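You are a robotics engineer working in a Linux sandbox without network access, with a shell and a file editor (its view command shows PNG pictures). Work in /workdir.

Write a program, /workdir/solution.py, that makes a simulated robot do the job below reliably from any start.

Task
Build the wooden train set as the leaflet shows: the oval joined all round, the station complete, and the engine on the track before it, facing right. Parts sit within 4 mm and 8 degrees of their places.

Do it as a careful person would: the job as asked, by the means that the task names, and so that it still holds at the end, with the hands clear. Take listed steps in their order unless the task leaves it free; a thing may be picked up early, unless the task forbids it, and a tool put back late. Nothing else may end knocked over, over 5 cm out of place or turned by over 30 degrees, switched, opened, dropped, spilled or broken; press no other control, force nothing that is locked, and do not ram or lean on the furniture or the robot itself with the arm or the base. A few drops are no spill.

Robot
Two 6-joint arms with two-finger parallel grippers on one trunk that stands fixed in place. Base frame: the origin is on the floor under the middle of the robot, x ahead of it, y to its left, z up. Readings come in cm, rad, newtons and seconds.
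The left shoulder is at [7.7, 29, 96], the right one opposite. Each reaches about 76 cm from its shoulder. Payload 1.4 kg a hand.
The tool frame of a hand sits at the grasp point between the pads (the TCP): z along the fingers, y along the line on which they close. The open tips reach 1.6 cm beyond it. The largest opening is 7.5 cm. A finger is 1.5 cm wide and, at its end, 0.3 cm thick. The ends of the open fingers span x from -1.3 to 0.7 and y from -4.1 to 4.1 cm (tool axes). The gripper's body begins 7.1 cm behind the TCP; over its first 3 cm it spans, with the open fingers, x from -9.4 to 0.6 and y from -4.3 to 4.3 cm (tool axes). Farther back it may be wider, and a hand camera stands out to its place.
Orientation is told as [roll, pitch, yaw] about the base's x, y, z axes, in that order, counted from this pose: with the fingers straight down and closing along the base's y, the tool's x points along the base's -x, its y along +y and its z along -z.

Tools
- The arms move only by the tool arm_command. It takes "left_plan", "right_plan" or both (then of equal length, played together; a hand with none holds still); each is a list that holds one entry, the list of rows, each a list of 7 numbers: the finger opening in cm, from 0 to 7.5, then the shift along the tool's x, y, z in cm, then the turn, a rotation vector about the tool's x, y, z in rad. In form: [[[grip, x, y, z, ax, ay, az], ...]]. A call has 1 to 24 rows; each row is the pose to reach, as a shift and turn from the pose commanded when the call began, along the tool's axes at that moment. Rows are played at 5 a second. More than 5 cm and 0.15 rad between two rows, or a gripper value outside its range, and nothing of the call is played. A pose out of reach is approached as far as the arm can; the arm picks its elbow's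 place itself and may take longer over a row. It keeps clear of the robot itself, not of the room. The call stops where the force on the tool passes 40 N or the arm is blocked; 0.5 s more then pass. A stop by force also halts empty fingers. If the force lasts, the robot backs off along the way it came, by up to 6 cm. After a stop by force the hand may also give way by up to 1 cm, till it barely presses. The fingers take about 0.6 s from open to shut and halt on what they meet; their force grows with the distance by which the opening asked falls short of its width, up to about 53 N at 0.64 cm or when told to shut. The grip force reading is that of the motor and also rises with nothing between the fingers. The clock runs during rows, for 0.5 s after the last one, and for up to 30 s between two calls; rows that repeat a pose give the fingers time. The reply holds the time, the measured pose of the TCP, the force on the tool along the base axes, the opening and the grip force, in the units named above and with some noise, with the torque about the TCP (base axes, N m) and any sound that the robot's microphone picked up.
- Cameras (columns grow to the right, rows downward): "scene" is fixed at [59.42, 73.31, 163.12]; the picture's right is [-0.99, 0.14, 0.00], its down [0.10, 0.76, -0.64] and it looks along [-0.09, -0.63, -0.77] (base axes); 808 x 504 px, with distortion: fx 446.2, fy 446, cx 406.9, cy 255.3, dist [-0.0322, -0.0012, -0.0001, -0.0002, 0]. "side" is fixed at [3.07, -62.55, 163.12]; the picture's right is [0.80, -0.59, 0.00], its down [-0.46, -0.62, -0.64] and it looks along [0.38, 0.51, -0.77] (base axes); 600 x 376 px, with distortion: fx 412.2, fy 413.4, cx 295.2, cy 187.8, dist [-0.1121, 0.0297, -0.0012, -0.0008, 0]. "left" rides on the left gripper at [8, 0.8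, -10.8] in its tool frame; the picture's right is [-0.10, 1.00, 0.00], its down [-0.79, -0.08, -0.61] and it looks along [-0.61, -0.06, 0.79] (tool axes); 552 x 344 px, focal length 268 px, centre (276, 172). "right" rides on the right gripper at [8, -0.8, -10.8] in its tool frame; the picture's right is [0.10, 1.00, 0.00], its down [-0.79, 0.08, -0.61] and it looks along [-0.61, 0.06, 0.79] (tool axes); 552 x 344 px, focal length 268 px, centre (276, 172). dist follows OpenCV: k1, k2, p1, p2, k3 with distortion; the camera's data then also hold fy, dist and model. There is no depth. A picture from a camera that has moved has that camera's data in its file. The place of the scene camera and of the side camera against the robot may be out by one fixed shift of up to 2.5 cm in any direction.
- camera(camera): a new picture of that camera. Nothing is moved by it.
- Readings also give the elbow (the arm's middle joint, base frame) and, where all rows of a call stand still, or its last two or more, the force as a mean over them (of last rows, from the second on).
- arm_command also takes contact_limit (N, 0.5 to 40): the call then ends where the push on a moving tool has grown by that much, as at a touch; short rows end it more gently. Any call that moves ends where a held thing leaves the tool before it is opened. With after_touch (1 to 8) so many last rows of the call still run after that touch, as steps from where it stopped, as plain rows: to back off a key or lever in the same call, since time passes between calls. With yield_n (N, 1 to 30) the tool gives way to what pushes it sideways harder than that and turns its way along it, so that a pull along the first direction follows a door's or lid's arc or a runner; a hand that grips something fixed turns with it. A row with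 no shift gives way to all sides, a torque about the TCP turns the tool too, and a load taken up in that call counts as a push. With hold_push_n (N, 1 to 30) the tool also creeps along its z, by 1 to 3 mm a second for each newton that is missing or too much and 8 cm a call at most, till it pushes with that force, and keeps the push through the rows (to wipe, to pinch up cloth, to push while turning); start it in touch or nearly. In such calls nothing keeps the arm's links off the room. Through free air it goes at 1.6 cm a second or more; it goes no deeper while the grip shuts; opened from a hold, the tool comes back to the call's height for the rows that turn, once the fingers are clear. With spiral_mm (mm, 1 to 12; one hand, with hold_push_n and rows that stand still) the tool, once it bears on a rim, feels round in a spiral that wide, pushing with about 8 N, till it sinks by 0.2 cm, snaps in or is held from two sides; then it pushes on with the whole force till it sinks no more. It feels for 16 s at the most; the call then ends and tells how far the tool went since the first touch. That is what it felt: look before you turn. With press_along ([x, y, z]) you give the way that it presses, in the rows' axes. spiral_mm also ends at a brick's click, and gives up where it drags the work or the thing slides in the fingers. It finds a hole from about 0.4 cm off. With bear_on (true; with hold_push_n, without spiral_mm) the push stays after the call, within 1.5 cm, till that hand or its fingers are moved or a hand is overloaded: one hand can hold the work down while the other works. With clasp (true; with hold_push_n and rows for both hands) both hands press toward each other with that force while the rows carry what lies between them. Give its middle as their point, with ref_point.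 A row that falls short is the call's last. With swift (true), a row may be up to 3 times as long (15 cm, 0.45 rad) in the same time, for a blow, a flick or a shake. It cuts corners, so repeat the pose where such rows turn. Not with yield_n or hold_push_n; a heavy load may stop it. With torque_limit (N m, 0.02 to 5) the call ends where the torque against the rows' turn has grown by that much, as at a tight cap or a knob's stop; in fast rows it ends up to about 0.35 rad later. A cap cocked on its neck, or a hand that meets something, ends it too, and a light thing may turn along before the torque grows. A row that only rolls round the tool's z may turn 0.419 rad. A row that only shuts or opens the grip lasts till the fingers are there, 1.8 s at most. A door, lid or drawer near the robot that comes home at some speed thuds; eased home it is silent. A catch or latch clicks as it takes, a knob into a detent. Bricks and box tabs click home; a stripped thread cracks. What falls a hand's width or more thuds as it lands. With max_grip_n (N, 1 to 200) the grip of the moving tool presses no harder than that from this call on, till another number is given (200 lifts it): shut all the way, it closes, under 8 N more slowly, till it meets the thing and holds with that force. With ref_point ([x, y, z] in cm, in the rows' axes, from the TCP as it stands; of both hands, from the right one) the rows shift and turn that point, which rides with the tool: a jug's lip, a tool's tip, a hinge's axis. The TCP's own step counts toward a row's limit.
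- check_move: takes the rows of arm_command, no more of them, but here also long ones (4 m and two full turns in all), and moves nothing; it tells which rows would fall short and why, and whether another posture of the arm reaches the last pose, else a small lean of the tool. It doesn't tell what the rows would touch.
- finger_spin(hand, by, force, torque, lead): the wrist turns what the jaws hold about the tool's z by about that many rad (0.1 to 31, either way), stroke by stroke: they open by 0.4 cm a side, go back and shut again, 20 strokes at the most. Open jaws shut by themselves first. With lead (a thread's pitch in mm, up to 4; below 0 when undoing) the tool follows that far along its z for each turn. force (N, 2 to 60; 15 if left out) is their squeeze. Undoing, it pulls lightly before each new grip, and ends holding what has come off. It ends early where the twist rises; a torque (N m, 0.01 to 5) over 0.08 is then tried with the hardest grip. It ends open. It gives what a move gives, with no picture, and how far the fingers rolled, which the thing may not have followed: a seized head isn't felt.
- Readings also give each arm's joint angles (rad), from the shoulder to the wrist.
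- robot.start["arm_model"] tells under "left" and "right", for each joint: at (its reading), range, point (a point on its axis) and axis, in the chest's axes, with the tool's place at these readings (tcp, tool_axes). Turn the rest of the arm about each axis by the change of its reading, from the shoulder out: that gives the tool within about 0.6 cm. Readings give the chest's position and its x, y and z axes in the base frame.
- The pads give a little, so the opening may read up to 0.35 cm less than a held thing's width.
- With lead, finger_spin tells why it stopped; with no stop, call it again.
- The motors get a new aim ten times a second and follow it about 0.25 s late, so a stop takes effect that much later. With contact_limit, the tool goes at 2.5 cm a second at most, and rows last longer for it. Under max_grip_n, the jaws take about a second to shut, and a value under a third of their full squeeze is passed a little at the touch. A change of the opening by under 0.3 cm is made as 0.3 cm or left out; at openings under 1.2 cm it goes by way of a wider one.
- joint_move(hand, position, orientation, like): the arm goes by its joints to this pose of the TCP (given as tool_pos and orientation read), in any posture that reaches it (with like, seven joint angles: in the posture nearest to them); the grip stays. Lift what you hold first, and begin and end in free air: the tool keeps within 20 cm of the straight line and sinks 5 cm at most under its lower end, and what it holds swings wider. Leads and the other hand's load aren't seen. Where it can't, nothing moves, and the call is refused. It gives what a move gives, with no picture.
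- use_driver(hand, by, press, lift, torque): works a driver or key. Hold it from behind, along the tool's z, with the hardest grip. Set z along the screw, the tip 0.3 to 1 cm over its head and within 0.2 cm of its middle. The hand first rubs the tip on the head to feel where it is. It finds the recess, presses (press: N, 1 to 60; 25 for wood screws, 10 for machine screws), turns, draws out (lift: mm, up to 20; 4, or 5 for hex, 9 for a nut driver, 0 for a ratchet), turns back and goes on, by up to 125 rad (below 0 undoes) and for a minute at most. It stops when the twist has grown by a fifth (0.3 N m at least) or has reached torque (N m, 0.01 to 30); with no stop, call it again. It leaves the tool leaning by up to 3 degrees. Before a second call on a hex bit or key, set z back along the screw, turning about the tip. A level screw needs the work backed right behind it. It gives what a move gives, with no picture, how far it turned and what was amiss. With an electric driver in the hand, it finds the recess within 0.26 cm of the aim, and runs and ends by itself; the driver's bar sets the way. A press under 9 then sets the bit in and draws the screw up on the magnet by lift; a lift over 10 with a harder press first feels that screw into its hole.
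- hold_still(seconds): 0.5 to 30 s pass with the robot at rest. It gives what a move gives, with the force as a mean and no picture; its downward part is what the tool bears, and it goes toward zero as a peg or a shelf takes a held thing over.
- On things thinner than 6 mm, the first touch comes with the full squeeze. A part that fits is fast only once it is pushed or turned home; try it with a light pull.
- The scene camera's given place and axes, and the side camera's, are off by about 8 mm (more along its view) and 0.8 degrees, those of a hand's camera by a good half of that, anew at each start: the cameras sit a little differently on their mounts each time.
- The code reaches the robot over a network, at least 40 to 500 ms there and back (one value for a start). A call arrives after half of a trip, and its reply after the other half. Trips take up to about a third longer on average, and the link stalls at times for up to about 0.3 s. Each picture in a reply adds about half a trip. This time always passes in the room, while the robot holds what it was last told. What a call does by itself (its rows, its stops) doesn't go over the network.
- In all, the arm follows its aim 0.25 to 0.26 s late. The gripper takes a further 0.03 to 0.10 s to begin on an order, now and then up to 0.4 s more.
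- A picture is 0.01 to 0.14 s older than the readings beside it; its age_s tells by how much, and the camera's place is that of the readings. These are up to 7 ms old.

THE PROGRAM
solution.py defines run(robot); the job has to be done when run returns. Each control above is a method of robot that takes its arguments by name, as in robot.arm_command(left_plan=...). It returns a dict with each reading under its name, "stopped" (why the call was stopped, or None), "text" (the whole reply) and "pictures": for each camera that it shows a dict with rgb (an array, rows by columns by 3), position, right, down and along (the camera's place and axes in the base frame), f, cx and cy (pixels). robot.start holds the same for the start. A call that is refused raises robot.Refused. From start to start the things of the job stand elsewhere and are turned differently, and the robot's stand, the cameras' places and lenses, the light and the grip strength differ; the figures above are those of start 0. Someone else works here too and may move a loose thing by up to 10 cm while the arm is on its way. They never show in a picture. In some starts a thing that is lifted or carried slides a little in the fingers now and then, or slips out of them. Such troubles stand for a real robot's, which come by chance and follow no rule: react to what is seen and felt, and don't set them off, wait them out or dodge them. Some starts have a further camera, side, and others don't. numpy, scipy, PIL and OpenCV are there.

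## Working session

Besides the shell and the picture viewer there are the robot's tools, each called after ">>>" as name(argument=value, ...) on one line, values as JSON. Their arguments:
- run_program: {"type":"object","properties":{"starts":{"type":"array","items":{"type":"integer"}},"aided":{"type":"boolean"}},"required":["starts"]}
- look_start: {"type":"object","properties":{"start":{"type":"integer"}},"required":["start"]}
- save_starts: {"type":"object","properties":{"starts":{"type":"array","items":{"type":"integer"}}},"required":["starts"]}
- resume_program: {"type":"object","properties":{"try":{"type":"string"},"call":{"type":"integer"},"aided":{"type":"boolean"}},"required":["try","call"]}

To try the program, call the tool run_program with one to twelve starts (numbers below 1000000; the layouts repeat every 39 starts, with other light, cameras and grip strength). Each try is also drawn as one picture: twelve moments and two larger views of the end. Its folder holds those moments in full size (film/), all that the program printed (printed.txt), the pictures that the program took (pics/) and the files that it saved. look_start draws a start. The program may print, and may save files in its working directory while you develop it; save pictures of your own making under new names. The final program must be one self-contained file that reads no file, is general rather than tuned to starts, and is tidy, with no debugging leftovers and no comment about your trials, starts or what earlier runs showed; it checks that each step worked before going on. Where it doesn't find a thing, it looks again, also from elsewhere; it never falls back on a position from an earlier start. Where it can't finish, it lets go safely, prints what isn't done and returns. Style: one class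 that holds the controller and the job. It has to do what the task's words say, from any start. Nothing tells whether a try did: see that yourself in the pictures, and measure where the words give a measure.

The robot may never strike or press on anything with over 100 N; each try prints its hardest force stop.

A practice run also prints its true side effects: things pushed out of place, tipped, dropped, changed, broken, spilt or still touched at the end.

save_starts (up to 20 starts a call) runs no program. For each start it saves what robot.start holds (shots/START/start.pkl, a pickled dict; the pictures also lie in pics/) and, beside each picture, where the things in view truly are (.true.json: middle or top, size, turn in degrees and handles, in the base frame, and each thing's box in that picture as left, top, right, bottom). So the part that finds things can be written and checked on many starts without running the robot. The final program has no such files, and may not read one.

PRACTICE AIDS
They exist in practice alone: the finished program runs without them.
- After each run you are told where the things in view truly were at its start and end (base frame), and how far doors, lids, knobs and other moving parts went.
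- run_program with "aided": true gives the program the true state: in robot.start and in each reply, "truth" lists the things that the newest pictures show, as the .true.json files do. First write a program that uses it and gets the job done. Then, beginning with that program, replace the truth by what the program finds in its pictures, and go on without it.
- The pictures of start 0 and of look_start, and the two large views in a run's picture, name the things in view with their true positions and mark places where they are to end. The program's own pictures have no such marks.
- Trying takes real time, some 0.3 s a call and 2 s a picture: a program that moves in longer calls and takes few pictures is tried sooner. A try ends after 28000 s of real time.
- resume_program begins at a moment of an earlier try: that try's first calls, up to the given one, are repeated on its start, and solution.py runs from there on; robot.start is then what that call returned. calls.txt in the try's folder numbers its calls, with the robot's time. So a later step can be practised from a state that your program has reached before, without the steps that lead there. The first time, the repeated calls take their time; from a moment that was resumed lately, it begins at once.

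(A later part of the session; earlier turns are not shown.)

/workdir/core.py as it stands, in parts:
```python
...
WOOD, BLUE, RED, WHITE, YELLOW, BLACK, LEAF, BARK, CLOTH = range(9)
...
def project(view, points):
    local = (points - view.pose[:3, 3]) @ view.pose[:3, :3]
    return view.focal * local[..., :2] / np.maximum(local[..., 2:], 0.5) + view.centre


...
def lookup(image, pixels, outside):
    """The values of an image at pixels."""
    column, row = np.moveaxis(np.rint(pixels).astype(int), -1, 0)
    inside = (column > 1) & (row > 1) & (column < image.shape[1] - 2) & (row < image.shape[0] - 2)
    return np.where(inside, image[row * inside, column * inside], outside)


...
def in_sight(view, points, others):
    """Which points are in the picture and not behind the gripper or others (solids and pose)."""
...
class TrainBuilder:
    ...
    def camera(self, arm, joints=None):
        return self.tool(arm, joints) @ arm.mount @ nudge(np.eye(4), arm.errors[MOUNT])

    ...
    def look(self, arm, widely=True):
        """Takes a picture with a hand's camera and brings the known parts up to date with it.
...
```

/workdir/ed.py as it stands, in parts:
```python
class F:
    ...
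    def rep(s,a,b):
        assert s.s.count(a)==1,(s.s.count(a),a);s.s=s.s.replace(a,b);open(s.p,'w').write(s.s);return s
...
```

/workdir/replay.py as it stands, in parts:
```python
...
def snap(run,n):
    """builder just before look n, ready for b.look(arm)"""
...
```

```bash
cd /workdir && sed -n 331,700p src/60_work*; cat dev/main.py dev/log.py dev/rec.py build.py ed.py replay.py
```

```text
        self.glide(arm, over(0.6))
        self.sight(arm, part)
        for _ in range(12):
            self.note("hover", arm, part, seat())  # dev
            tools = np.array([over(height) for height in (0.35, 0.2, -0.1, -0.4, -0.65)])
            self.follow(arm, self.reachable(arm, tools), 0.2)
            self.jostle(part)
            self.sight(arm, part)
            if misfit(part.shape, part.pose, seat()).height < max(step.entry - 0.3, step.entry / 2):
                self.note("home", arm, part, seat())  # dev
                return
            lead = np.clip(lead + 0.4 * (seat() - part.pose)[:2, 3], -0.25, 0.25)
        raise RuntimeError(f"the {part.kind} does not go into its seat")

    def settle(self, arm, step):
        """Shifts the held piece of track within its joints to just where the leaflet has it."""
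        part, lead = arm.held, np.zeros(2)
        for attempt in range(5):
            closing = step is OVAL[-1] and not self.tallies["touch", step.index]
            goal = self.seat(step) if closing else self.site @ step.pose
            off = misfit(part.shape, part.pose, goal)
            self.note("settle", arm, part, goal)  # dev
            if off.side < 0.08 + 0.015 * attempt and off.height < 0.3:
                break
            lead += 0.5 * (goal - part.pose)[:2, 3] * (attempt > 0)
            self.glide(arm, self.holding_at(arm, shift(*lead, 0.12) @ goal), 0.5)
            self.jostle(part)
            self.sight(arm, part)

    # ---------------------------------------------------------------------------------- the steps

    def choose_site(self):
        """Picks the place for the station, facing the robot, at which the oval is easiest to lay."""
        walls = [(widen(self.walls, 1.5), np.inf)]
        others = self.standing([part for part in self.parts.values() if part.kind != "station"])
        sites = [self.edge @ flat(max(4.0, 24 - self.edge[0, 3]) + x, y, -PI / 2)
                 for x in (0, 2) for y in range(-6, 7, 2)]
        costs = np.zeros(len(sites))
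        for step in OVAL:
            shape, poses = step.shape, np.array(sites) @ step.pose
            plain = shape.grasps[0]
            easiest = np.min([self.tool_costs(arm, poses[:, None] @ plain.grips, plain.opening, walls,
                                              plain.costs) for arm in self.arms], (0, 2))
            taken = clearance(widen(others, 1.5), poses, shape.sole) < 0
            costs += np.minimum(easiest, 20) + 0.3 * taken
        self.site = sites[costs.argmin()]
        self.take_stock()

    def take_stock(self):
        """Finds the part that sits in the seat of each step. Once the station stands on its site,
        the site goes with it."""
        for step in STEPS:
            goals, before = [self.site @ step.pose], self.occupants[step.index - 1]
            if step.track and before:
                goals.append(joined(step.kind, before.kind, before.pose))
            reach, twist = (3.5, 0.15) if not step.index else (1.2, 0.2) if step.track else (0.6, 0.7)
            self.occupants[step.index] = None
            for part, goal in product(self.parts.values(), goals):
                if part.kind == step.kind and not self.holder(part):
                    off = misfit(part.shape, part.pose, goal)
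                    if (off.side < reach and off.yaw < twist and off.tilt < 0.12
                            and off.height < max(0.18, 0.3 * step.entry)):
                        self.occupants[step.index] = part
            if self.occupants[0]:
                self.site = self.occupants[0].pose

    def loose(self):
        seated = {part.slot for part in self.occupants if part}
        return [part for part in self.parts.values() if part.slot not in seated]

    def seat(self, step):
        """Where the part of a step goes in, by what is known now of the parts that it joins."""
        pose = self.site @ step.pose
        if step.track:
            before, after = (self.occupants[(step.index + way) % len(OVAL)] for way in (-1, 1))
            pose = joined(step.kind, before.kind, before.pose) if before else pose
            if after:
                ends = np.array([(pose @ joint_centre(step.kind, sign))[:3, 3] for sign in (-1, 1)])
                socket = after.pose @ joint_centre(after.kind, -1) @ shift(-JOINT_SLACK)
                pose = laid_on(ends, np.array([ends[0], socket[:3, 3]])) @ pose
        elif step.kind == "roof":
            posts = [self.occupants[other.index] for other in STEPS if other.kind == "post"]
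            if all(posts):
                tops = np.array([carry(post.pose, [[0, 0, 6.0]])[0] for post in posts])
                pose = laid_on(carry(self.site, np.c_[POST_HOLES, [0, 0]]), tops) @ pose
        return pose

    def put_aside(self, part, depth=0):
        """Takes a loose part out of the way, after whatever is in its own way."""
        goals = np.vstack([alike(step.shape, self.site @ step.pose) for step in STEPS
                           if step.kind == part.kind and not self.occupants[step.index]]
                          or [[self.site]])
        plan = self.plan_stopover(part, goals, self.obstacles(part), part.kind != "station")
        self.say("aside", part.kind, part.pose[:2, 3], plan.cost)  # dev
        if plan.cost == np.inf or depth > 2:
            raise RuntimeError(f"the {part.kind} cannot be put aside")
        blocker = None if plan.arm.held else self.blocker(plan)
        if blocker:
            self.put_aside(blocker, depth + 1)
        else:
            self.set_down(plan)

    def choose_plan(self, step, parts):
        """The easiest way for one of some parts into a seat: direct, or by way of a stopover."""
        goals, obstacles = alike(step.shape, self.seat(step)), map(self.obstacles, parts)
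        choices = list(zip(parts, obstacles))
        plan = min((self.plan(part, goals, around) for part, around in choices),
                   key=lambda plan: plan.cost)
        plan.direct = True
        for part, around in choices if plan.cost > 2.5 else ():
            detour = self.plan_stopover(part, goals, around, False)
            if detour.cost + 0.5 * plan.direct < plan.cost:
                plan, detour.direct = detour, False
        return plan

    def work_on(self, step):
        """Does a step, or the next thing that is needed for it."""
        held = [arm.held for arm in self.arms if arm.held]
        if held and held[0].kind != step.kind:
            return self.put_aside(held[0])
        parts = held or [part for part in self.loose() if part.kind == step.kind]
        if not parts:
            self.search()
            if step.kind in self.missing():
                raise RuntimeError(f"the {step.kind} is not to be found")
            return None
        if step.kind == "signal" and not held:
            self.find_front(parts[0])
        squatters = self.squatters(step.shape, [self.seat(step)], 1.75 if step.index < 10 else 0)
        squatters.sort(key=lambda part: part.kind == step.kind)
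        if squatters and (held or len(squatters) > 1 or squatters[0].kind != step.kind):
            return self.put_aside((held + squatters)[0])
        plan = self.choose_plan(step, squatters or parts)
        self.say("step", step.index, step.kind, plan.part.pose[:2, 3], plan.cost, plan.direct, plan.cost < 99 and plan.way.skew)  # dev
        if plan.cost == np.inf:
            raise RuntimeError(f"the {step.kind} is out of reach")
        arm, blocker = plan.arm, self.blocker(plan)
        if blocker:
            return self.put_aside(arm.held or blocker)
        if not plan.direct or not step.index:
            return self.set_down(plan)
        self.take(plan)
        self.travel(arm, self.holding_at(arm, shift(z=step.entry + 2.2) @ plan.goal))
        self.sight(arm, plan.part, True)
        if self.occupants[step.index] or self.squatters(step.shape, [self.seat(step)], 0):
            raise RuntimeError(f"the seat of the {step.kind} is taken")
        self.insert(arm, step)
        if step.track:
            self.settle(arm, step)
        self.release(arm, step.pose[2, 3])
        self.note("after", arm, plan.part, nearest_alike(step.shape, self.site @ step.pose, plan.part.pose))  # dev
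        return None

    def stray(self):
        """The step whose piece of track has strayed farthest from its place, if it is too far."""
        worst, chosen = STRAY, None
        for step, part in zip(OVAL[1:], self.occupants[1:]):
            if part and self.tallies["touch", step.index] < 2:
                off = misfit(part.shape, part.pose, self.site @ step.pose)
                way = off.side + 0.05 if step is OVAL[-2] and not self.occupants[9] else off.middle
                if way > worst:
                    worst, chosen = way, step
        return chosen

    def touch_up(self, step):
        """Grips a piece of track where it lies and shifts it back to its place."""
        part = self.occupants[step.index]
        self.tallies["touch", step.index] += 1
        plan = self.plan(part, part.pose[None], self.obstacles(part))
        self.say("touch up", step.index, plan.cost)  # dev
        if plan.cost < BLOCKED:
            self.pick(plan)
            self.sight(plan.arm, part)
            self.settle(plan.arm, step)
            self.release(plan.arm, 0.0)

    def doubtful(self, step):
        """A point that needs a closer look before work goes on: the seat of a step that was done
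        before, or a loose part that was seen just once or does not seem to stand on the table."""
        if self.tallies["done", step.index] and self.tallies["doubt", step.index] < 2:
            self.tallies["doubt", step.index] += 1
            return (self.site @ step.pose)[:3, 3]
        for part in self.loose():
            if (part.sightings < 2 or not part.resting) and part.doubts < 2:
                part.doubts += 1
                return part.pose[:3, 3]
            if part.sightings < 2:
                self.forget(part)
        return None

    def review(self):
        """Looks over the whole oval, from both ends and from the front."""
        for x in (-12, 12):
            self.inspect(carry(self.site, [(x, 10, 0)])[0])
        signal = next((part for part in self.occupants if part and part.kind == "signal"), None)
        if signal:
            self.inspect(carry(signal.pose, [RED_LAMP])[0], -1.6 * self.site[:3, 1])

    def advance(self):
        """Does the next thing that is needed. Tells whether all is done and checked."""
        self.take_stock()
        step = next((step for step in STEPS if not self.occupants[step.index]), None)
        free = not any(arm.held for arm in self.arms)
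        stage = step.index if step else len(STEPS)
        for index in range(stage):
            self.tallies["done", index], self.tallies["doubt", index] = 1, 0
        point = self.doubtful(step) if step and free else None
        if point is not None:
            self.say("doubt", step.index, point)  # dev
            self.inspect(point)
        elif free and stage in (len(OVAL), len(STEPS)) and not self.tallies["review", stage]:
            self.tallies["review", stage] = 1
            self.review()
            self.report()  # dev
        elif free and stage >= len(OVAL) - 1 and self.stray():
            self.tallies["review", len(STEPS)] = 0
            self.touch_up(self.stray())
        elif step:
            self.tallies["review", len(STEPS)] = 0
            self.work_on(step)
        elif not free:
            self.put_aside(next(arm.held for arm in self.arms if arm.held))
        else:
            return True
        return False

    def recover(self):
        """Brings both arms into a known state after something went wrong."""
        for arm in self.arms:
            if not arm.held and arm.opening == 0 and arm.width > 0.5:
                self.grip(arm, min(arm.width + 1.1, FULL_OPENING))
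            tips = carry(self.tool(arm), [[0, 0, TIP]])[0, 2]
            if tips > 15 and not arm.held:
                continue
            arm.snags.append(arm.joints)
            place = arm.held and arm.held.pose[:3, 3] * [1, 1, 0]
            self.glide(arm, shift(z=2.0 if arm.held else max(2, 10 - tips)) @ self.tool(arm))
            self.jump(arm, arm.joints)
            if arm.held and arm.width < arm.firm - 0.8:
                self.say("lost", arm.held.kind, place)  # dev
                self.forget(arm.held)
                arm.held = None
                self.inspect(place)
            else:
                self.look(arm)

    def build(self):
        self.survey()
        self.chart_table()
        self.search()
        self.choose_site()
        self.carry_on()

    def carry_on(self):
        troubles = 0
        for _ in range(70):
            self.save()  # dev
            seated = sum(map(bool, self.occupants))
            try:
                if troubles > 5 or self.advance():
                    break
                troubles *= sum(map(bool, self.occupants)) <= seated
            except RuntimeError as trouble:
                print("Trying again:", trouble)
                troubles += 1
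                self.recover()
        for arm in self.arms:
            if arm.held:
                self.put_aside(arm.held)
            self.park(arm)
def run(robot):
    import contextlib
    b=Dev(Rec(robot));cv2.setNumThreads(1)
    with open('log.txt','w',buffering=1) as f, contextlib.redirect_stdout(f):
        try:
            if robot.start['time_s']>0: b.load(open('/workdir/resume.txt').read().strip());b.carry_on()
            else: b.build()
        except Exception: traceback.print_exc(file=sys.stdout)
        b.save()
        if b.site is not None: b.report()
    L=open('log.txt').read().splitlines()
    print(sum('Trying' in l for l in L),'retries;',L[-2][:100] if 'Error' in L[-2] else '',L[-1][:330])
import traceback
np.set_printoptions(precision=2,suppress=True,linewidth=170)
class Dev(TrainBuilder):
    def note(s,tag,arm,part,goal):
        g=twist_to(part.pose,goal)
        print(f'  [{s.robot.n}] {tag} {part.kind} {arm.name[0]} d={(g[3:]*10).round(1)} rot={np.degrees(g[:3]).round(1)} q={part.quality:.2f} w={arm.width}')
    def say(s,*a): print(f'[{s.robot.n} t={s.robot.t:.0f}]',*[round(x,2) if isinstance(x,float) else x for x in a])
    def look(s,arm,widely=True):
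        d=dict(arms=[Record(**{**a.__dict__,'view':None,'held':a.held and a.held.slot}) for a in s.arms],parts={k:Record(**{**p.__dict__,'shape':None}) for k,p in s.parts.items()},covariance=s.covariance,looks=s.looks,site=s.site,walls=None)
        open(f'K{s.robot.n+1:04d}.pkl','wb').write(pickle.dumps(d))
        v=super().look(arm,widely)
        im=(255*np.clip(v.colour/255,0,1)**.8).astype('u1');im=cv2.resize(im,None,fx=2,fy=2,interpolation=cv2.INTER_CUBIC)
        for p in s.parts.values():
            if depth(v,p.pose[:3,3])<4: continue
            px=project(v,model_edges(v,p.shape,p.pose)[0])*2+.5;col=(255,0,255) if p.seen==s.looks else (0,255,255)
            for q in np.rint(px).astype(int):
                if 0<=q[0]<1103 and 0<=q[1]<687: im[q[1]:q[1]+2,q[0]:q[0]+2]=col
        cv2.imwrite(f'L{s.robot.n:04d}.jpg',im[::-1,::-1,::-1],[cv2.IMWRITE_JPEG_QUALITY,85])
        return v
    def save(s):
        d={k:v for k,v in s.__dict__.items() if k!='robot' and not callable(v)}
        open(f'S{s.robot.n:04d}.pkl','wb').write(zlib.compress(pickle.dumps(d),1))
    def load(s,path):
        s.__dict__.update(pickle.loads(zlib.decompress(open(path,'rb').read())))
        for p in s.parts.values(): p.shape=MODELS[p.kind];p.__dict__.setdefault('doubts',0);p.__dict__.setdefault('missed',-1)
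        s.robot.n=int(path[-8:-4]);open('off','w').write(str(s.robot.n))
    def report(s):
        out=[]
        for st in STEPS:
            p=s.occupants[st.index]
            if p:
                m=misfit(p.shape,p.pose,s.site@st.pose);out.append('%s %.1f/%.1f/%.0f'%(st.kind[:3],m.middle*10,m.height*10,np.degrees(m.yaw)))
            else: out.append(st.kind.upper())
        s.say('END',', '.join(out))
import pickle, time, sys, zlib
class Rec:
    """records every call"""
    def __init__(s, robot):
        s.r=robot; s.Refused=robot.Refused; s.start=robot.start; s.f=open('calls.pkl','wb'); s.n=0; s.t=0; s.truth=robot.start.get('truth'); s.last=robot.start
        st=dict(robot.start); st['pictures']={k:v for k,v in st['pictures'].items() if k in ('left','right')}
        pickle.dump(('start',{},st),s.f)
    def __getattr__(s,name):
        def call(**kw):
            r=getattr(s.r,name)(**kw); s.n+=1; s.t=r.get('time_s',s.t); s.truth=r.get('truth',s.truth)
            if 'time_s' in r: s.last=r
            pickle.dump((name,kw,r),s.f); s.f.flush(); return r
        return call
import glob,sys,re
src=''.join(open(f).read() for f in sorted(glob.glob('/workdir/src/*.py')))
open('/workdir/core.py','w').write(src)
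if len(sys.argv)>1:
    if sys.argv[1]=='final': open('/workdir/solution.py','w').write(''.join(l for l in src.splitlines(True) if not l.rstrip().endswith('# dev')))
    else: open('/workdir/solution.py','w').write(src+'\n\n'+'\n\n'.join(open(f'/workdir/dev/{n}.py').read() for n in sys.argv[1:]))
class F:
    def __init__(s,n):
        import glob;s.p=glob.glob('/workdir/src/'+n+'*')[0];s.s=open(s.p).read()
    def rep(s,a,b):
        assert s.s.count(a)==1,(s.s.count(a),a);s.s=s.s.replace(a,b);open(s.p,'w').write(s.s);return s
    def between(s,a,b,new):
        """replace from the start of a up to the start of b"""
        assert s.s.count(a)==1,(s.s.count(a),a);i=s.s.index(a);j=s.s.index(b,i+1) if b else len(s.s);s.s=s.s[:i]+new+s.s[j:];open(s.p,'w').write(s.s);return s
from dv import *
def load(path):
    f=open(path+'/calls.pkl','rb');L=[]
    while True:
        try: L.append(pickle.load(f))
        except EOFError: return L
class Fake:
    class Refused(Exception): pass
    def __init__(s,path): s.L=load(path);s.start=s.L[0][2];s.i=0
    def __getattr__(s,name):
        def call(**kw):
            s.i+=1;n,k,r=s.L[s.i];assert n==name,(n,name,s.i);return r
        return call
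def overlay(b,v,flip=True):
    im=(255*np.clip(v.colour/255,0,1)**.8).astype('u1')
    for p in b.parts.values():
        if depth(v,p.pose[:3,3])<4: continue
        px=project(v,model_edges(v,p.shape,p.pose)[0]);col=(255,0,255) if p.seen==b.looks else (0,255,255)
        for q in np.rint(px).astype(int):
            if 0<=q[0]<552 and 0<=q[1]<344: im[q[1],q[0]]=col
    return im[::-1,::-1]
import zlib,glob,os
def state(path):
    b=TrainBuilder(None);b.__dict__.update(pickle.loads(zlib.decompress(open(path,'rb').read())))
    for p in b.parts.values(): p.shape=MODELS[p.kind]
    return b
class Stop(Exception): pass
def upto(run,n):
    """builder replayed to just before call n (needs unchanged decisions)"""
    r=glob.glob('/workdir/runs/'+run+'*')[0];S=[f for f in sorted(glob.glob(r+'/S*.pkl')) if int(f[-8:-4])<n][-1]
    b=state(S);L=load(r);n0=int(S[-8:-4]);off=int(open(r+'/off').read()) if os.path.exists(r+'/off') else 0
    class F:
        Refused=Stop;i=n0
        def __getattr__(s,name):
            def call(**kw):
                s.i+=1
                if s.i==n: raise Stop
                k,_,rep=L[s.i-off];assert k==name,(k,name,s.i);return rep
            return call
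    b.robot=F();b.note=b.say=b.save=lambda *a:None
    try: b.carry_on()
    except Stop: pass
    return b,L[n-off][2]
_L={}
def snap(run,n):
    """builder just before look n, ready for b.look(arm)"""
    r=glob.glob('/workdir/runs/'+run+'*')[0]
    if r not in _L: _L.clear();_L[r]=load(r)
    off=int(open(r+'/off').read()) if os.path.exists(r+'/off') else 0
    _,kw,rep=_L[r][n-off];b=TrainBuilder(Record(camera=lambda **k:rep));b.__dict__.update(pickle.load(open(r+'/K%04d.pkl'%n,'rb')))
    for p in b.parts.values(): p.shape=MODELS[p.kind]
    for a in b.arms: a.held=b.parts.get(a.held)
    for p in b.parts.values(): p.lamps=float(np.max(p.lamps))
    if b.site is not None:
        b.take_stock()
        for i in range(max([0]+[k+1 for k,p in enumerate(b.occupants) if p])): b.tallies['done',i]=1
    b.note=b.say=lambda *a:None
    return b,b.arms[kw['camera']=='right'],rep['pictures'][kw['camera']]
```

```bash
cd /workdir && grep -n "signal\|tree" runs/027_start40/log.txt | cut -c1-150 | head -40; echo; grep -n "tree" runs/027_start43/log.txt | cut -c1-150 | head -30; cat cl.py lv.py lc.py tr.sh lg.sh dv.py
```

```text
129:[417 t=487] step 11 signal [ 70.04 -22.11] 3.73 False 0.0
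130:  [426] grip signal r d=[ 2.2 -0.5  1.7] rot=[ 0.1 -0.2 -0. ] q=0.85 w=2.88
131:  [429] lifted signal r d=[ 0.3 -0.3  0.4] rot=[ 1.   2.  -0.1] q=0.96 w=1.44
132:  [432] down signal r d=[-0.4  0.   0.6] rot=[ 0.1 -0.2 -0.2] q=0.98 w=1.4
134:[437 t=512] step 11 signal [ 50.02 -19.88] 0.5 True 0.0
135:  [443] grip signal r d=[0.  0.6 0.9] rot=[ 0.1 -0.2 -0. ] q=0.67 w=2.92
136:  [446] lifted signal r d=[ 0.4  2.5 -1. ] rot=[-1.3 -0.9 -1.5] q=0.92 w=1.4
137:  [450] hover signal r d=[-1.  -0.2 18.2] rot=[-0.1 -0.1 -0.2] q=0.98 w=1.4
138:  [452] home signal r d=[-0.6  0.   8.4] rot=[ 0.  -0.2 -0.1] q=0.89 w=1.4
139:  [455] after signal r d=[-0.5  0.   0.1] rot=[ 0.  -0.2 -0.1] q=0.89 w=2.48
140:[455 t=530] search ['signal'] [67.73 -0.88  1.5 ]
141:[457 t=535] search ['signal'] [27.31 53.91  1.5 ]
142:[461 t=545] search ['signal'] [34.05 47.34  1.5 ]
143:[463 t=550] search ['signal'] [50.14 22.72  1.5 ]
144:[465 t=554] search ['signal'] [58.21 32.6   1.5 ]
145:[467 t=558] search ['signal'] [65.77  8.59  1.5 ]
146:[469 t=562] search ['signal'] [ 85.59 -16.95   1.5 ]
147:[472 t=569] search ['signal'] [37.54 53.45  1.5 ]
148:[475 t=577] search ['signal'] [66.08 29.96  1.5 ]
149:[478 t=583] search ['signal'] [ 90.53 -22.53   1.5 ]
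150:[481 t=589] search ['signal'] [ 28. -36.   0.]
151:[483 t=594] search ['signal'] [ 28. -18.   0.]
152:[485 t=597] search ['signal'] [28.  0.  0.]
153:[487 t=600] search ['signal'] [28. 18.  0.]
154:[490 t=607] search ['signal'] [28. 36.  0.]
155:[492 t=609] search ['signal'] [ 48. -36.   0.]
156:[495 t=616] search ['signal'] [ 48. -18.   0.]
157:[497 t=619] search ['signal'] [48.  0.  0.]
158:[500 t=628] search ['signal'] [48. 36.  0.]
159:[502 t=632] search ['signal'] [48. 54.  0.]
160:[504 t=636] search ['signal'] [ 66. -36.   0.]
161:[507 t=643] search ['signal'] [ 66. -18.   0.]
162:[510 t=649] search ['signal'] [66. 18.  0.]
163:[513 t=656] search ['signal'] [66. 54.  0.]
164:Trying again: the signal is not to be found
165:[518 t=662] search ['signal'] [ 28. -36.   0.]
166:[521 t=669] search ['signal'] [ 28. -18.   0.]
167:[523 t=672] search ['signal'] [28.  0.  0.]
168:[526 t=679] search ['signal'] [28. 18.  0.]
169:[528 t=684] search ['curve', 'signal'] [47.73 -3.16  1.5 ]

129:[422 t=555] step 12 tree [49.26 50.63] 0.44 True 0.0
130:  [431] grip tree l d=[-0.1 -0.9  0.2] rot=[ 0.1 -0.1 -0.3] q=0.64 w=4.52
131:  [434] lifted tree l d=[ 1.1 -1.6  0.2] rot=[-0.1 -0.5  0.2] q=0.99 w=3.08
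132:  [438] hover tree l d=[-1.4  0.7 18.7] rot=[ 0.2 -0.1  0. ] q=0.93 w=3.08
133:  [440] home tree l d=[-0.9  0.2  6.7] rot=[-0. -0. -0.] q=0.94 w=3.08
134:  [443] after tree l d=[-0.9 -0.5 -1.7] rot=[ 0.1  0.5 -0. ] q=0.78 w=4.18
135:[443 t=582] step 13 tree [ 53.56 -40.72] 0.51 True 0.0
136:  [449] grip tree r d=[-0.5  0.5  1. ] rot=[-0.1 -0.3 -0.2] q=0.78 w=4.52
137:  [452] lifted tree r d=[0.  2.3 0.9] rot=[ 1.7 -0.4  0. ] q=0.72 w=2.96
138:  [457] hover tree r d=[-0.3 -1.3 17.3] rot=[-0.2  0.3 -0. ] q=0.72 w=2.96
139:  [459] home tree r d=[0.1 0.5 6.1] rot=[-0.   0.2 -0. ] q=0.71 w=2.96
140:  [462] after tree r d=[0.2 0.5 0. ] rot=[-0.   0.2 -0. ] q=0.71 w=4.06
141:[462 t=611] search ['tree'] [21.55 70.75  1.5 ]
142:[465 t=619] search ['tree'] [ 50.82 -17.85   1.5 ]
143:[468 t=626] search ['tree'] [19.23 28.84  1.5 ]
144:[471 t=632] search ['tree'] [ 25.43 -51.36   1.5 ]
145:[474 t=636] search ['tree'] [ 79.83 -22.85   1.5 ]
146:[476 t=640] search ['tree'] [ 28. -36.   0.]
147:[478 t=644] search ['tree'] [ 28. -18.   0.]
148:[480 t=649] search ['tree'] [28.  0.  0.]
149:[482 t=654] search ['tree'] [28. 18.  0.]
150:[485 t=662] search ['tree'] [28. 36.  0.]
151:[487 t=666] search ['tree'] [28. 54.  0.]
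152:[489 t=669] search ['tree'] [ 48. -36.   0.]
153:[492 t=677] search ['tree'] [48.  0.  0.]
154:[495 t=685] search ['tree'] [51.24 72.29  1.5 ]
155:[498 t=694] search ['tree'] [40.77 -2.96  1.5 ]
156:[501 t=701] search ['tree'] [48. 18.  0.]
157:[504 t=709] search ['tree'] [48. 36.  0.]
158:[507 t=716] search ['tree'] [48. 54.  0.]
# cl.py run a b : list calls with aim vs reading
from replay import *
r=glob.glob('runs/'+sys.argv[1]+'*')[0];L=load(r);off=int(open(r+'/off').read()) if os.path.exists(r+'/off') else 0
np.set_printoptions(precision=2,suppress=True,linewidth=170)
for n in range(int(sys.argv[2]),int(sys.argv[3])+1):
    name,kw,rep=L[n-off]
    if name=='camera': print(n,'cam',kw['camera']);continue
    h=kw.get('hand') or [k[:-5] for k in kw if k.endswith('_plan')][0]
    last=np.array(kw[h+'_plan'][0][-1]) if name=='arm_command' else ''
    print(n,name[:5],h[0],len(kw[h+'_plan'][0]) if name=='arm_command' else '',last,'pos',rep[h+'_tool_pos'],'F',rep[h+'_wrist_force'],'q',np.delete(rep[h+'_joint angles'],2),rep['stopped'] or '', rep['text'][:150] if len(sys.argv)>4 else '')
# lv.py run n1 n2 ... : montage of overlay looks (nearest at or before)
import sys,glob,cv2
from mont import mont
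r=glob.glob('runs/'+sys.argv[1]+'*')[0];fs=sorted(glob.glob(r+'/L*.jpg'));ims=[];lab=[]
for a in sys.argv[2:]:
    if '-' in a: lo,hi=map(int,a.split('-'));sel=[f for f in fs if lo<=int(f[-8:-4])<=hi]
    else: sel=[[f for f in fs if int(f[-8:-4])<=int(a)][-1]]
    for f in sel: ims.append(cv2.imread(f)[:,:,::-1]);lab.append(f[-8:-4])
n=len(ims);mont(ims,1 if n==1 else 2 if n<=4 else 3,s=1 if n==1 else .66 if n<=4 else .45,label=lab)
# lc.py run kind n1 n2 ...: close crops of the fit of the nearest part of a kind
from replay import *
run,kind=sys.argv[1:3];ims=[];r=glob.glob('runs/'+run+'*')[0];ns=[int(f[-8:-4]) for f in sorted(glob.glob(r+'/K*.pkl'))];sel=[]
for a in sys.argv[3:]:
    lo,hi=(map(int,a.split('-')) if '-' in a else (int(a),int(a)));sel+=[n for n in ns if lo<=n<=hi]
for n in sel:
    b,arm,pic=snap(run,n);v=b.view_of(arm,pic);v.rgb=pic['rgb'];m=MODELS[kind]
    c=[p for p in b.parts.values() if p.kind==kind]
    if not c: continue
    p=min(c,key=lambda p:np.linalg.norm(p.pose[:3,3]-b.tool(arm)[:3,3]));oth=b.screens(v,m,p.pose,p)
    f=fit_model(v,m,p.pose,variances([.03]*3,[.15]*3),oth,None,4);Q=f.pose if f else p.pose
    P,N,pa,w=model_edges(v,m,Q);allp=project(v,P);k=in_sight(v,P,oth);P,N,pa=P[k],N[k],pa[k];px=project(v,P);of=find_edges(v,P,N,pa,2) if k.any() else px[:,0]
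    ims.append(crop(v,allp,[px,px+of[:,None]*N],S=330));print(n,f and (round(f.quality,2),round(float(f.sight),2),(twist_to(Q,p.pose)[3:]*10).round(1).tolist()))
mont(ims,4,s=1,label=[str(n) for n in sel])
#!/bin/bash
# troubles of a batch
for d in /workdir/runs/$1*; do echo "== $(basename $d)"; grep -v 'search \[' $d/log.txt | grep -B1 -A1 --no-group-separator 'Trying\|Error' | cut -c1-${2:-110} | uniq | head -${3:-24}; done
#!/bin/bash
grep -v '^  \[' /workdir/runs/$1*/log.txt | grep -v 'search \[' | tail -${2:-30} | cut -c1-${3:-130}
# dev helpers
import pickle,sys
from core import *
from mont import *
from tr import truth
np.set_printoptions(precision=3,suppress=True,linewidth=170)
KIND={'toy station':'station','curved track':'curve','straight track':'straight','toy engine':'engine','roof post':'post','toy signal':'signal','toy tree':'tree','station roof':'roof'}
def tpose(t):
    k=KIND.get(t['name'],'roof'); off={'curve':(-.43,-.305),'straight':(-.86,0),'station':(0,-4.8)}.get(k,(0,0))
    P=flat(*t['centre'][:2],np.radians(t['yaw']))@shift(*off); P[2,3]=t['foot_top_z'][0]-74
    return k,P
def toolpose(r,h):
    P=np.eye(4);P[:3,:3]=Rotation.from_euler('xyz',r[h+'_orientation']).as_matrix();P=P@DOWN;P[:3,3]=np.array(r[h+'_tool_pos'])-[0,0,74];return P
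def mkview(p,cloth=None):
    P=np.eye(4);P[:3,:3]=np.c_[p['right'],p['down'],p['along']];P[:3,3]=p['position']-[0,0,74]
    U,_,V=np.linalg.svd(P[:3,:3]);P[:3,:3]=U@V
    c=cloth_colour(p['rgb']) if cloth is None else cloth
    if c is None: c=CLOTH_COLOUR
    col=cv2.GaussianBlur(p['rgb'].astype('f4'),(0,0),.6)*CLOTH_COLOUR/c
    v=Record(pose=P,focal=p['f'],centre=np.array([p['cx']-.5,p['cy']-.5]),colour=col,labels=paint_labels(col),rgb=p['rgb'])
    v.hidden=np.zeros(v.labels.shape,bool);return v
def crop(v,px,pts=(),S=400,half=None,cols=((255,0,255),(0,255,255),(255,255,0))):
    lo,hi=px.min(0),px.max(0);c=(lo+hi)/2;half=half or (hi-lo).max()/2+8;s=S/2/half
    M=np.array([[-s,0,S/2+s*c[0]],[0,-s,S/2+s*c[1]]])
    im=cv2.warpAffine(np.clip(v.rgb*1.0,0,255).astype('u1'),M,(S,S),flags=cv2.INTER_CUBIC)
    im=(255*(im/255.)**.75).astype('u1')
    for P,col in zip(pts,cols):
        for q in P:
            if np.isfinite(q).all(): cv2.circle(im,tuple(np.rint((M@np.r_[q,1])*16).astype(int)),16,col,-1,cv2.LINE_AA,4)
    return im
```

```bash
cd /workdir && python3 build.py && cat > t30.py <<'E'
from replay import *
import re
def sunk(view,part):
    toward=view.pose[:3,3]-part.pose[:3,3]
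    angles=np.arctan2(toward[1],toward[0])+np.linspace(-.5,.5,5)
    hs=np.arange(-.3,1.5,.1)
    pts=part.pose[:3,3]+np.array([(.75*np.cos(a),.75*np.sin(a),h) for h in hs for a in angles])
    px=project(view,pts)
    ratio=lookup((view.colour[...,2]+6)/(view.colour[...,0]+6),px,np.nan).reshape(-1,5).mean(1)
    seen=in_sight(view,pts,[(part.shape.solids,part.pose)]).reshape(-1,5).mean(1)
    return ratio,seen
np.set_printoptions(precision=1,suppress=True,linewidth=200)
for r in sorted(glob.glob('runs/027*')+glob.glob('runs/024*')):
    for l in open(r+'/log.txt'):
        m=re.match(r'  \[(\d+)\] (home|hover) (post|tree|signal) (\w) d=\[(.*?)\]',l)
        if m:
            n=int(m[1]);b,arm,pic=snap(r[5:],n)
            for p in b.parts.values(): p.__dict__.setdefault('missed',-1)
            v=b.look(arm,False);v.pose=b.camera(arm)
            ra,se=sunk(v,arm.held)
            print(r[5:],n,m[2],m[3][:3],m[4],m[5].split()[-1],' '.join('%2d'%(x*10) if s>.5 else ' .' for x,s in zip(ra,se)))
E
python3 t30.py
```

```text
024_start0 393 hover sig r 16.5 12 12  8  5  3  4  3  3  2  2  2  3  3  3  3  2  2  2
024_start0 395 home sig r 3.9 12 12 12 12 12 12 12 12 12 12 10  9  5  3  3  2  3  3
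024_start0 432 hover tre l 18.8 10  8  7  5  5  4  4  3  3  3  3  3  3  3  3  3  5  .
024_start0 434 home tre l 6.5 13 13 13 13 13 12 12 11 10  7  5  5  4  4  4  5  7  .
024_start1 405 hover sig r 18.4 12  9  7  5  4  4  4  3  3  3  3  3  3  3  3  3  3  3
024_start1 407 home sig r 8.1 13 13 12 11 11  9  7  6  4  3  3  3  3  3  3  3  3  3
024_start1 428 hover tre l 18.5 13  8  7  4  4  3  3  3  2  2  2  2  2  3  5  7  .  .
024_start1 430 home tre l 6.2 14 14 14 14 14 14 14 14 13 12  9  5  5  5  7  .  .  .
024_start1 465 hover tre r 19.  8  6  4  3  3  4  3  3  3  3  3  3  4  5  7  .  .  .
024_start1 467 home tre r 5.9 13 13 13 13 13 13 13 13 13 10  7  5  6  7  9  .  .  .
024_start1 486 hover pos r 18.4 15 12 11  9  9  9  9  9  9  9  9  9  9  9  9  9  9  9
024_start1 488 home pos r 9.1 13 13 13 13 13 12 11 11 10  9  9  9  9  9  9  9  9  9
024_start1 509 hover pos l 17.2 14 12 11 10  9  9  9  9  9  9  9  9  9  9  9  9  9  9
024_start1 511 home pos l 6.5 13 13 13 13 13 13 13 13 12 11 10  9  9  9  9  9  9  9
024_start2 335 hover sig r 19.3 10  6  4  3  4  4  4  4  4  4  3  3  3  3  4  4  4  4
024_start2 337 home sig r 6.5 12 12 12 12 11  9  7  5  4  3  3  3  3  3  3  3  3  3
024_start2 355 hover tre l 17.6 10  9  8  6  5  4  4  4  4  4  4  4  4  4  5  7  .  .
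024_start2 357 home tre l 5.4 13 13 13 13 13 13 13 12 11 10  9  5  4  4  6  8  .  .
024_start2 377 hover tre r 18.4 11 10  7  5  5  5  5  4  4  4  4  4  5  7  9  .  .  .
024_start2 379 home tre r 6.9 13 13 13 13 13 13 13 14 12 11  9  8 10 12 12  .  .  .
024_start2 396 hover pos r 17.7 13 13 13 12 10  9  9  9  9  9  9  9  9  9  9  9  9  9
024_start2 398 hover pos r 11.8 13 13 13 12 11 10 10  9  9  9  9  9  9  9  9  9  9  9
024_start2 400 home pos r 6.1 13 13 13 13 13 13 13 13 12 12 11 10 10  9  9  9  9  9
024_start2 418 hover pos r 15.9 13 14 12 10  9  9  9  9  9  9  9  9  9  9  9  9  9  9
024_start2 420 home pos r 6.3 13 13 13 13 13 13 13 13 12 10  9  9  9  9  9  9  9  9
024_start3 396 hover sig r 15.2 12 11 10  8  7  6  4  4  3  3  3  2  2  2  2  2  2  2
024_start3 398 hover sig r 11.7 12 12 10 10  7  6  5  4  3  3  3  3  3  3  3  3  3  3
024_start3 400 home sig r 6.3 13 13 13 13 12 12 12 11  9  7  5  5  3  3  3  3  3  3
024_start3 417 hover tre l 18.1  8  7  4  4  4  3  3  3  3  3  3  3  3  3  5  7  .  .
024_start3 419 home tre l 6. 13 13 13 13 13 13 13 12 12 11  7  6  5  5  6  9  .  .
024_start3 455 hover tre r 18.4 14 14 12  8  6  5  5  4  4  4  4  4  4  6  7  9  .  .
024_start3 457 home tre r 5.7 13 14 14 14 14 14 14 14 13 13 13 12  9  9 10 11  .  .
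024_start3 476 hover pos r 18.7 14 13 13 12 11 10 10 10  9  9  9  9  9  9  9  9  9  9
024_start3 478 hover pos r 12.2 14 13 13 12 12 11 11 10 10 10  9  9  9  9  9  9  9  9
024_start3 480 hover pos r 11. 13 13 13 13 12 11 11 10 10 10 10 10 10 10  9  9  9  9
024_start3 482 home pos r 6.2 13 13 13 14 14 14 13 13 12 12 11 10 10 10 10 10 10  9
024_start3 502 hover pos r 17.4  7  7  8  9  9 10 10 10  9  9  9  9  9  8  8  8  8  8
024_start3 504 hover pos r 12.7  5  5  5  5  5  6  6  7  8  9  9  9  9 10 10 10 10  9
024_start3 506 hover pos r 12.  7  7  7  7  8  8  9  9  9  9  9  9  9  9 10  9  9  9
024_start3 508 hover pos r 12.3  9  9  9 10 10  9  9  9  9  9  9  9  9  9  9  9  9  9
024_start3 510 hover pos r 12.  9  9  9  9 10  9  9  9  9  9  9  9  9  9  9  9  9  9
024_start3 519 hover pos r 18.1 13 13 10  8  8  8  8  8  8  8  8  8  8  8  8  8  8  8
024_start3 521 home pos r 6.1 13 13 13 13 13 13 13 13 12 11 10  9  8  8  8  8  8  8
024_start9 422 hover sig r 19.3 11 10  5  4  4  4  4  3  3  3  3  3  3  3  3  3  3  3
024_start9 424 home sig r 6.9 12 12 12 12 12 12 12 10  7  7  4  3  3  3  3  3  3  3
024_start9 440 hover tre r 17.5 12 12 13  9  5  4  4  4  4  4  4  4  4  4  4  4  4  4
024_start9 442 hover tre r 13.5 13 13 13 12  9  6  4  4  4  4  4  4  4  4  4  4  4  4
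024_start9 444 hover tre r 12.8 12 12 13 11  6  5  4  4  4  4  4  4  4  4  4  4  4  4
024_start9 446 hover tre r 13.6 13 15 11  9  6  4  4  4  4  4  4  4  4  4  4  4  4  4
024_start9 448 home tre r 6.5 13 13 13 13 13 13 13 13 13 12 10  5  4  4  4  4  4  4
024_start9 468 hover tre l 19.5 11 10 10  7  5  4  4  4  4  4  4  4  4  4  4  4  4  4
024_start9 470 home tre l 5.5 13 13 13 13 13 14 14 14 14 14 13  8  6  5  5  4  5  4
024_start9 489 hover pos l 17. 15 12 11 10  9  9  9  9  9  9  9  9  9  9  9  9  9  9
024_start9 491 home pos l 5.2 13 13 13 13 13 13 13 13 13 12 12 10 10 10 10 10  9  9
024_start9 511 hover pos r 16.4  9 10 10 10 10 10 10 10 10 10 10 10 10 11 10 10 10 10
024_start9 520 hover pos r 19.4 11 10 10  8  8  8  8  8  8  8  8  8  8  8  8  8  8  8
024_start9 522 home pos r 6.1 13 13 12 13 13 13 13 13 13 12 10  9  9  8  8  9  9  9
027_start40 450 hover sig r 18.2 10  6  4  4  4  4  4  4  4  3  3  3  3  3  3  3  3  3
027_start40 452 home sig r 8.4 12 11 10  9  7  6  5  4  4  3  3  3  3  3  3  3  3  3
027_start43 412 hover sig r 18.1 11  8  7  5  4  4  4  4  3  3  3  3  3  3  3  3  3  3
027_start43 414 home sig r 7.2 12 12 12 12 11 10  8  8  5  4  4  3  3  3  3  3  3  3
027_start43 438 hover tre l 18.7 13 10  7  5  4  4  4  4  4  3  3  3  3  3  4  6  .  .
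027_start43 440 home tre l 6.7 13 13 13 13 14 13 13 13 13 12 10  7  6  5  6  8  .  .
027_start43 457 hover tre r 17.3 13 11  9  7  5  5  5  4  4  4  4  4  5  6  7  .  .  .
027_start43 459 home tre r 6.1 14 13 13 13 12 11  9  7  6  6  5  5  6  7  8  .  .  .
027_start61 424 hover sig r 16.4 12 12 11  8  5  4  3  3  3  3  3  3  3  3  3  3  3  3
027_start61 426 home sig r 6.6 12 12 12 12 12 12 12 12 10  7  4  3  3  3  3  3  3  3
027_start61 445 hover tre l 18.3 13 10  7  7  6  5  4  4  4  4  4  4  4  5  6  7  .  .
027_start61 447 hover tre l 12.6 12 12 10 10  7  5  4  4  4  4  4  4  4  5  5  7  .  .
027_start61 449 hover tre l 11.8 12 12 11 11  8  6  4  4  4  4  4  4  4  5  6  7  .  .
027_start61 451 home tre l 7.6 12 12 12 12 12 12 11 10  9  7  5  4  4  4  6  8  .  .
027_start61 472 hover tre r 17. 10 10 10  9  7  7  7  7  7  7  7  6  7  7  7  7  7  7
027_start61 474 hover tre r 12.8  7  7  7  7  7  7  7  6  6  7  7  7  8  9  9  9  9  9
027_start61 476 home tre r 6.4  8  9  9  9  9  9  9  9  9  9  9  8  8  8  7  7  7  7
027_start61 494 hover pos r 18. 12 12 11 10  9  9  9  8  8  8  8  8  8  8  8  8  8  8
027_start61 496 hover pos r 10.9 12 12 11 11 10  9  9  9  9  9  9  8  8  8  8  8  8  8
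027_start61 498 hover pos r 10.9 12 12 11 11  9  9  9  9  9  9  9  9  9  9  9  9  9  9
027_start61 500 hover pos r 10.9 12 12 11 11  9  9  9  9  9  9  9  9  9  9  9  9  9  8
027_start61 502 hover pos r 10.3 12 12 11 11  9  9  9  9  8  8  8  8  8  8  8  8  8  8
027_start61 504 home pos r 6.1 12 12 12 12 12 12 11 10  9  9  9  8  9  8  9  9  9  9
027_start61 539 hover pos r 17.2 12 11  9  9  9  9  9  9  9  9  9  9  9  9  9  9  9  9
027_start61 541 home pos r 7. 12 12 12 12 12 12 12 12 11 10  9  9  9  9  9  9  9  9
027_start65 391 hover sig r 17.2  7  6  3  3  3  4  3  3  3  3  3  3  3  3  3  3  3  3
027_start65 393 home sig r 8. 11 11 11 10  9  6  4  4  3  3  3  3  3  3  3  3  3  3
027_start65 436 hover tre r 19.3 11  8  5  5  5  5  4  4  4  4  4  4  4  4  4  5  6  .
027_start65 438 home tre r 7. 12 12 12 12 12 12 12 12 11  8  6  5  5  4  4  5  7  .
027_start65 474 hover tre r 19.7 16 13  9  7  6  5  5  5  5  5  5  5  5  5  5  5  7  8
027_start65 476 home tre r 6.5 13 13 14 14 14 14 14 14 13 12 10  7  6  5  5  6  8 10
027_start65 493 hover pos r 17.1 12 11 10  9  8  8  8  8  8  8  8  8  8  8  8  8  8  8
027_start65 495 home pos r 6. 12 12 12 12 12 12 12 11 11 11 10  9  9  8  8  8  8  8
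027_start65 533 hover pos r 16.6 14 14 13 13 12 11 10 10 10 10 10 10 10 10 10 10 10 10
027_start65 535 home pos r 5.5 13 13 13 13 14 14 14 14 13 13 12 11 11 10 10 10 10 10
027_start75 468 hover sig r 19.3  6  3  3  3  4  4  4  4  3  3  3  3  3  3  3  3  3  3
027_start75 470 home sig r 6.2 12 12 12 12 12 12 11  9  9  6  5  5  4  3  3  3  3  3
027_start75 486 hover tre r 17.9 14 14 12  7  5  4  3  3  3  3  3  3  3  3  3  3  3  3
027_start75 488 hover tre r 13.2 13 13 13 12  9  4  3  3  2  3  3  3  3  3  3  3  3  3
027_start75 490 home tre r 5.5 13 13 13 13 13 13 13 13 13 12 11  6  3  2  2  3  3  3
027_start75 511 hover tre l 17.1 13 13 11  7  5  4  4  4  4  3  3  4  4  4  4  4  4  3
027_start75 513 home tre l 6.3 12 13 13 13 13 13 13 13 13 12 11  7  5  5  5  4  4  4
027_start75 530 hover pos r 18.4 14 12 11  9  9  9  9  9  9  9  9  9  9  9  9  9  9  9
027_start75 532 home pos r 7.8 13 13 13 13 13 13 13 13 12 11 10 10  9  9  9  9  9  9
027_start75 551 hover pos r 17.1 13 12 10  9  9  9  9  9  9  8  9  9  9  9  9  9  8  8
027_start75 553 home pos r 5.7 13 13 13 13 13 13 13 13 12 12 10  9  9  8  8  8  9  9
```

```bash
cd /workdir && python3 - <<'E'
from ed import F
F('40').rep('''    painted = level[:, 1:-7] > least[:, None]
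''','''    painted = level[:, 1:-7] > least[:, None]
    hue = np.log((colours[..., 0] + 6) / (colours[..., 1] + 6))
    painted &= (paints != LEAF)[:, None] | (hue[:, 6:-2] - hue[:, 2:-6] > 0.06)
''').rep('''    Top faces and black end where their mix falls, other paints at any change of colour. Shaded
    wood may be no brighter than the cloth; it then ends where its hue does."""''','''    Top faces and black end where their mix falls, other paints at any change of colour, though
    leaves not at a mere shadow. Shaded wood may be no brighter than the cloth; it then ends where
    its hue does."""''')
E
python3 build.py; python3 lc.py 027_start43 tree 428-461
```

```text
434 (np.float64(0.99), 0.67, [0.6, -0.7, 0.9])
436 (np.float64(0.97), 0.67, [0.3, -0.0, 0.7])
438 (np.float64(0.94), 0.67, [0.5, 0.2, 0.0])
440 (np.float64(0.96), 0.53, [0.3, -0.3, 0.9])
443 (np.float64(0.79), 0.91, [-0.1, -0.9, -1.7])
446 (np.float64(0.59), 1.0, [0.1, -1.0, -1.4])
448 (np.float64(0.78), 1.0, [0.1, 0.6, 0.0])
452 (np.float64(0.57), 0.62, [-0.1, 1.9, 1.1])
455 (np.float64(0.51), 0.63, [0.1, 0.1, -0.1])
457 (np.float64(0.49), 0.62, [-0.1, 0.0, 0.3])
459 (np.float64(0.35), 0.48, [-0.1, 0.2, 0.1])
```

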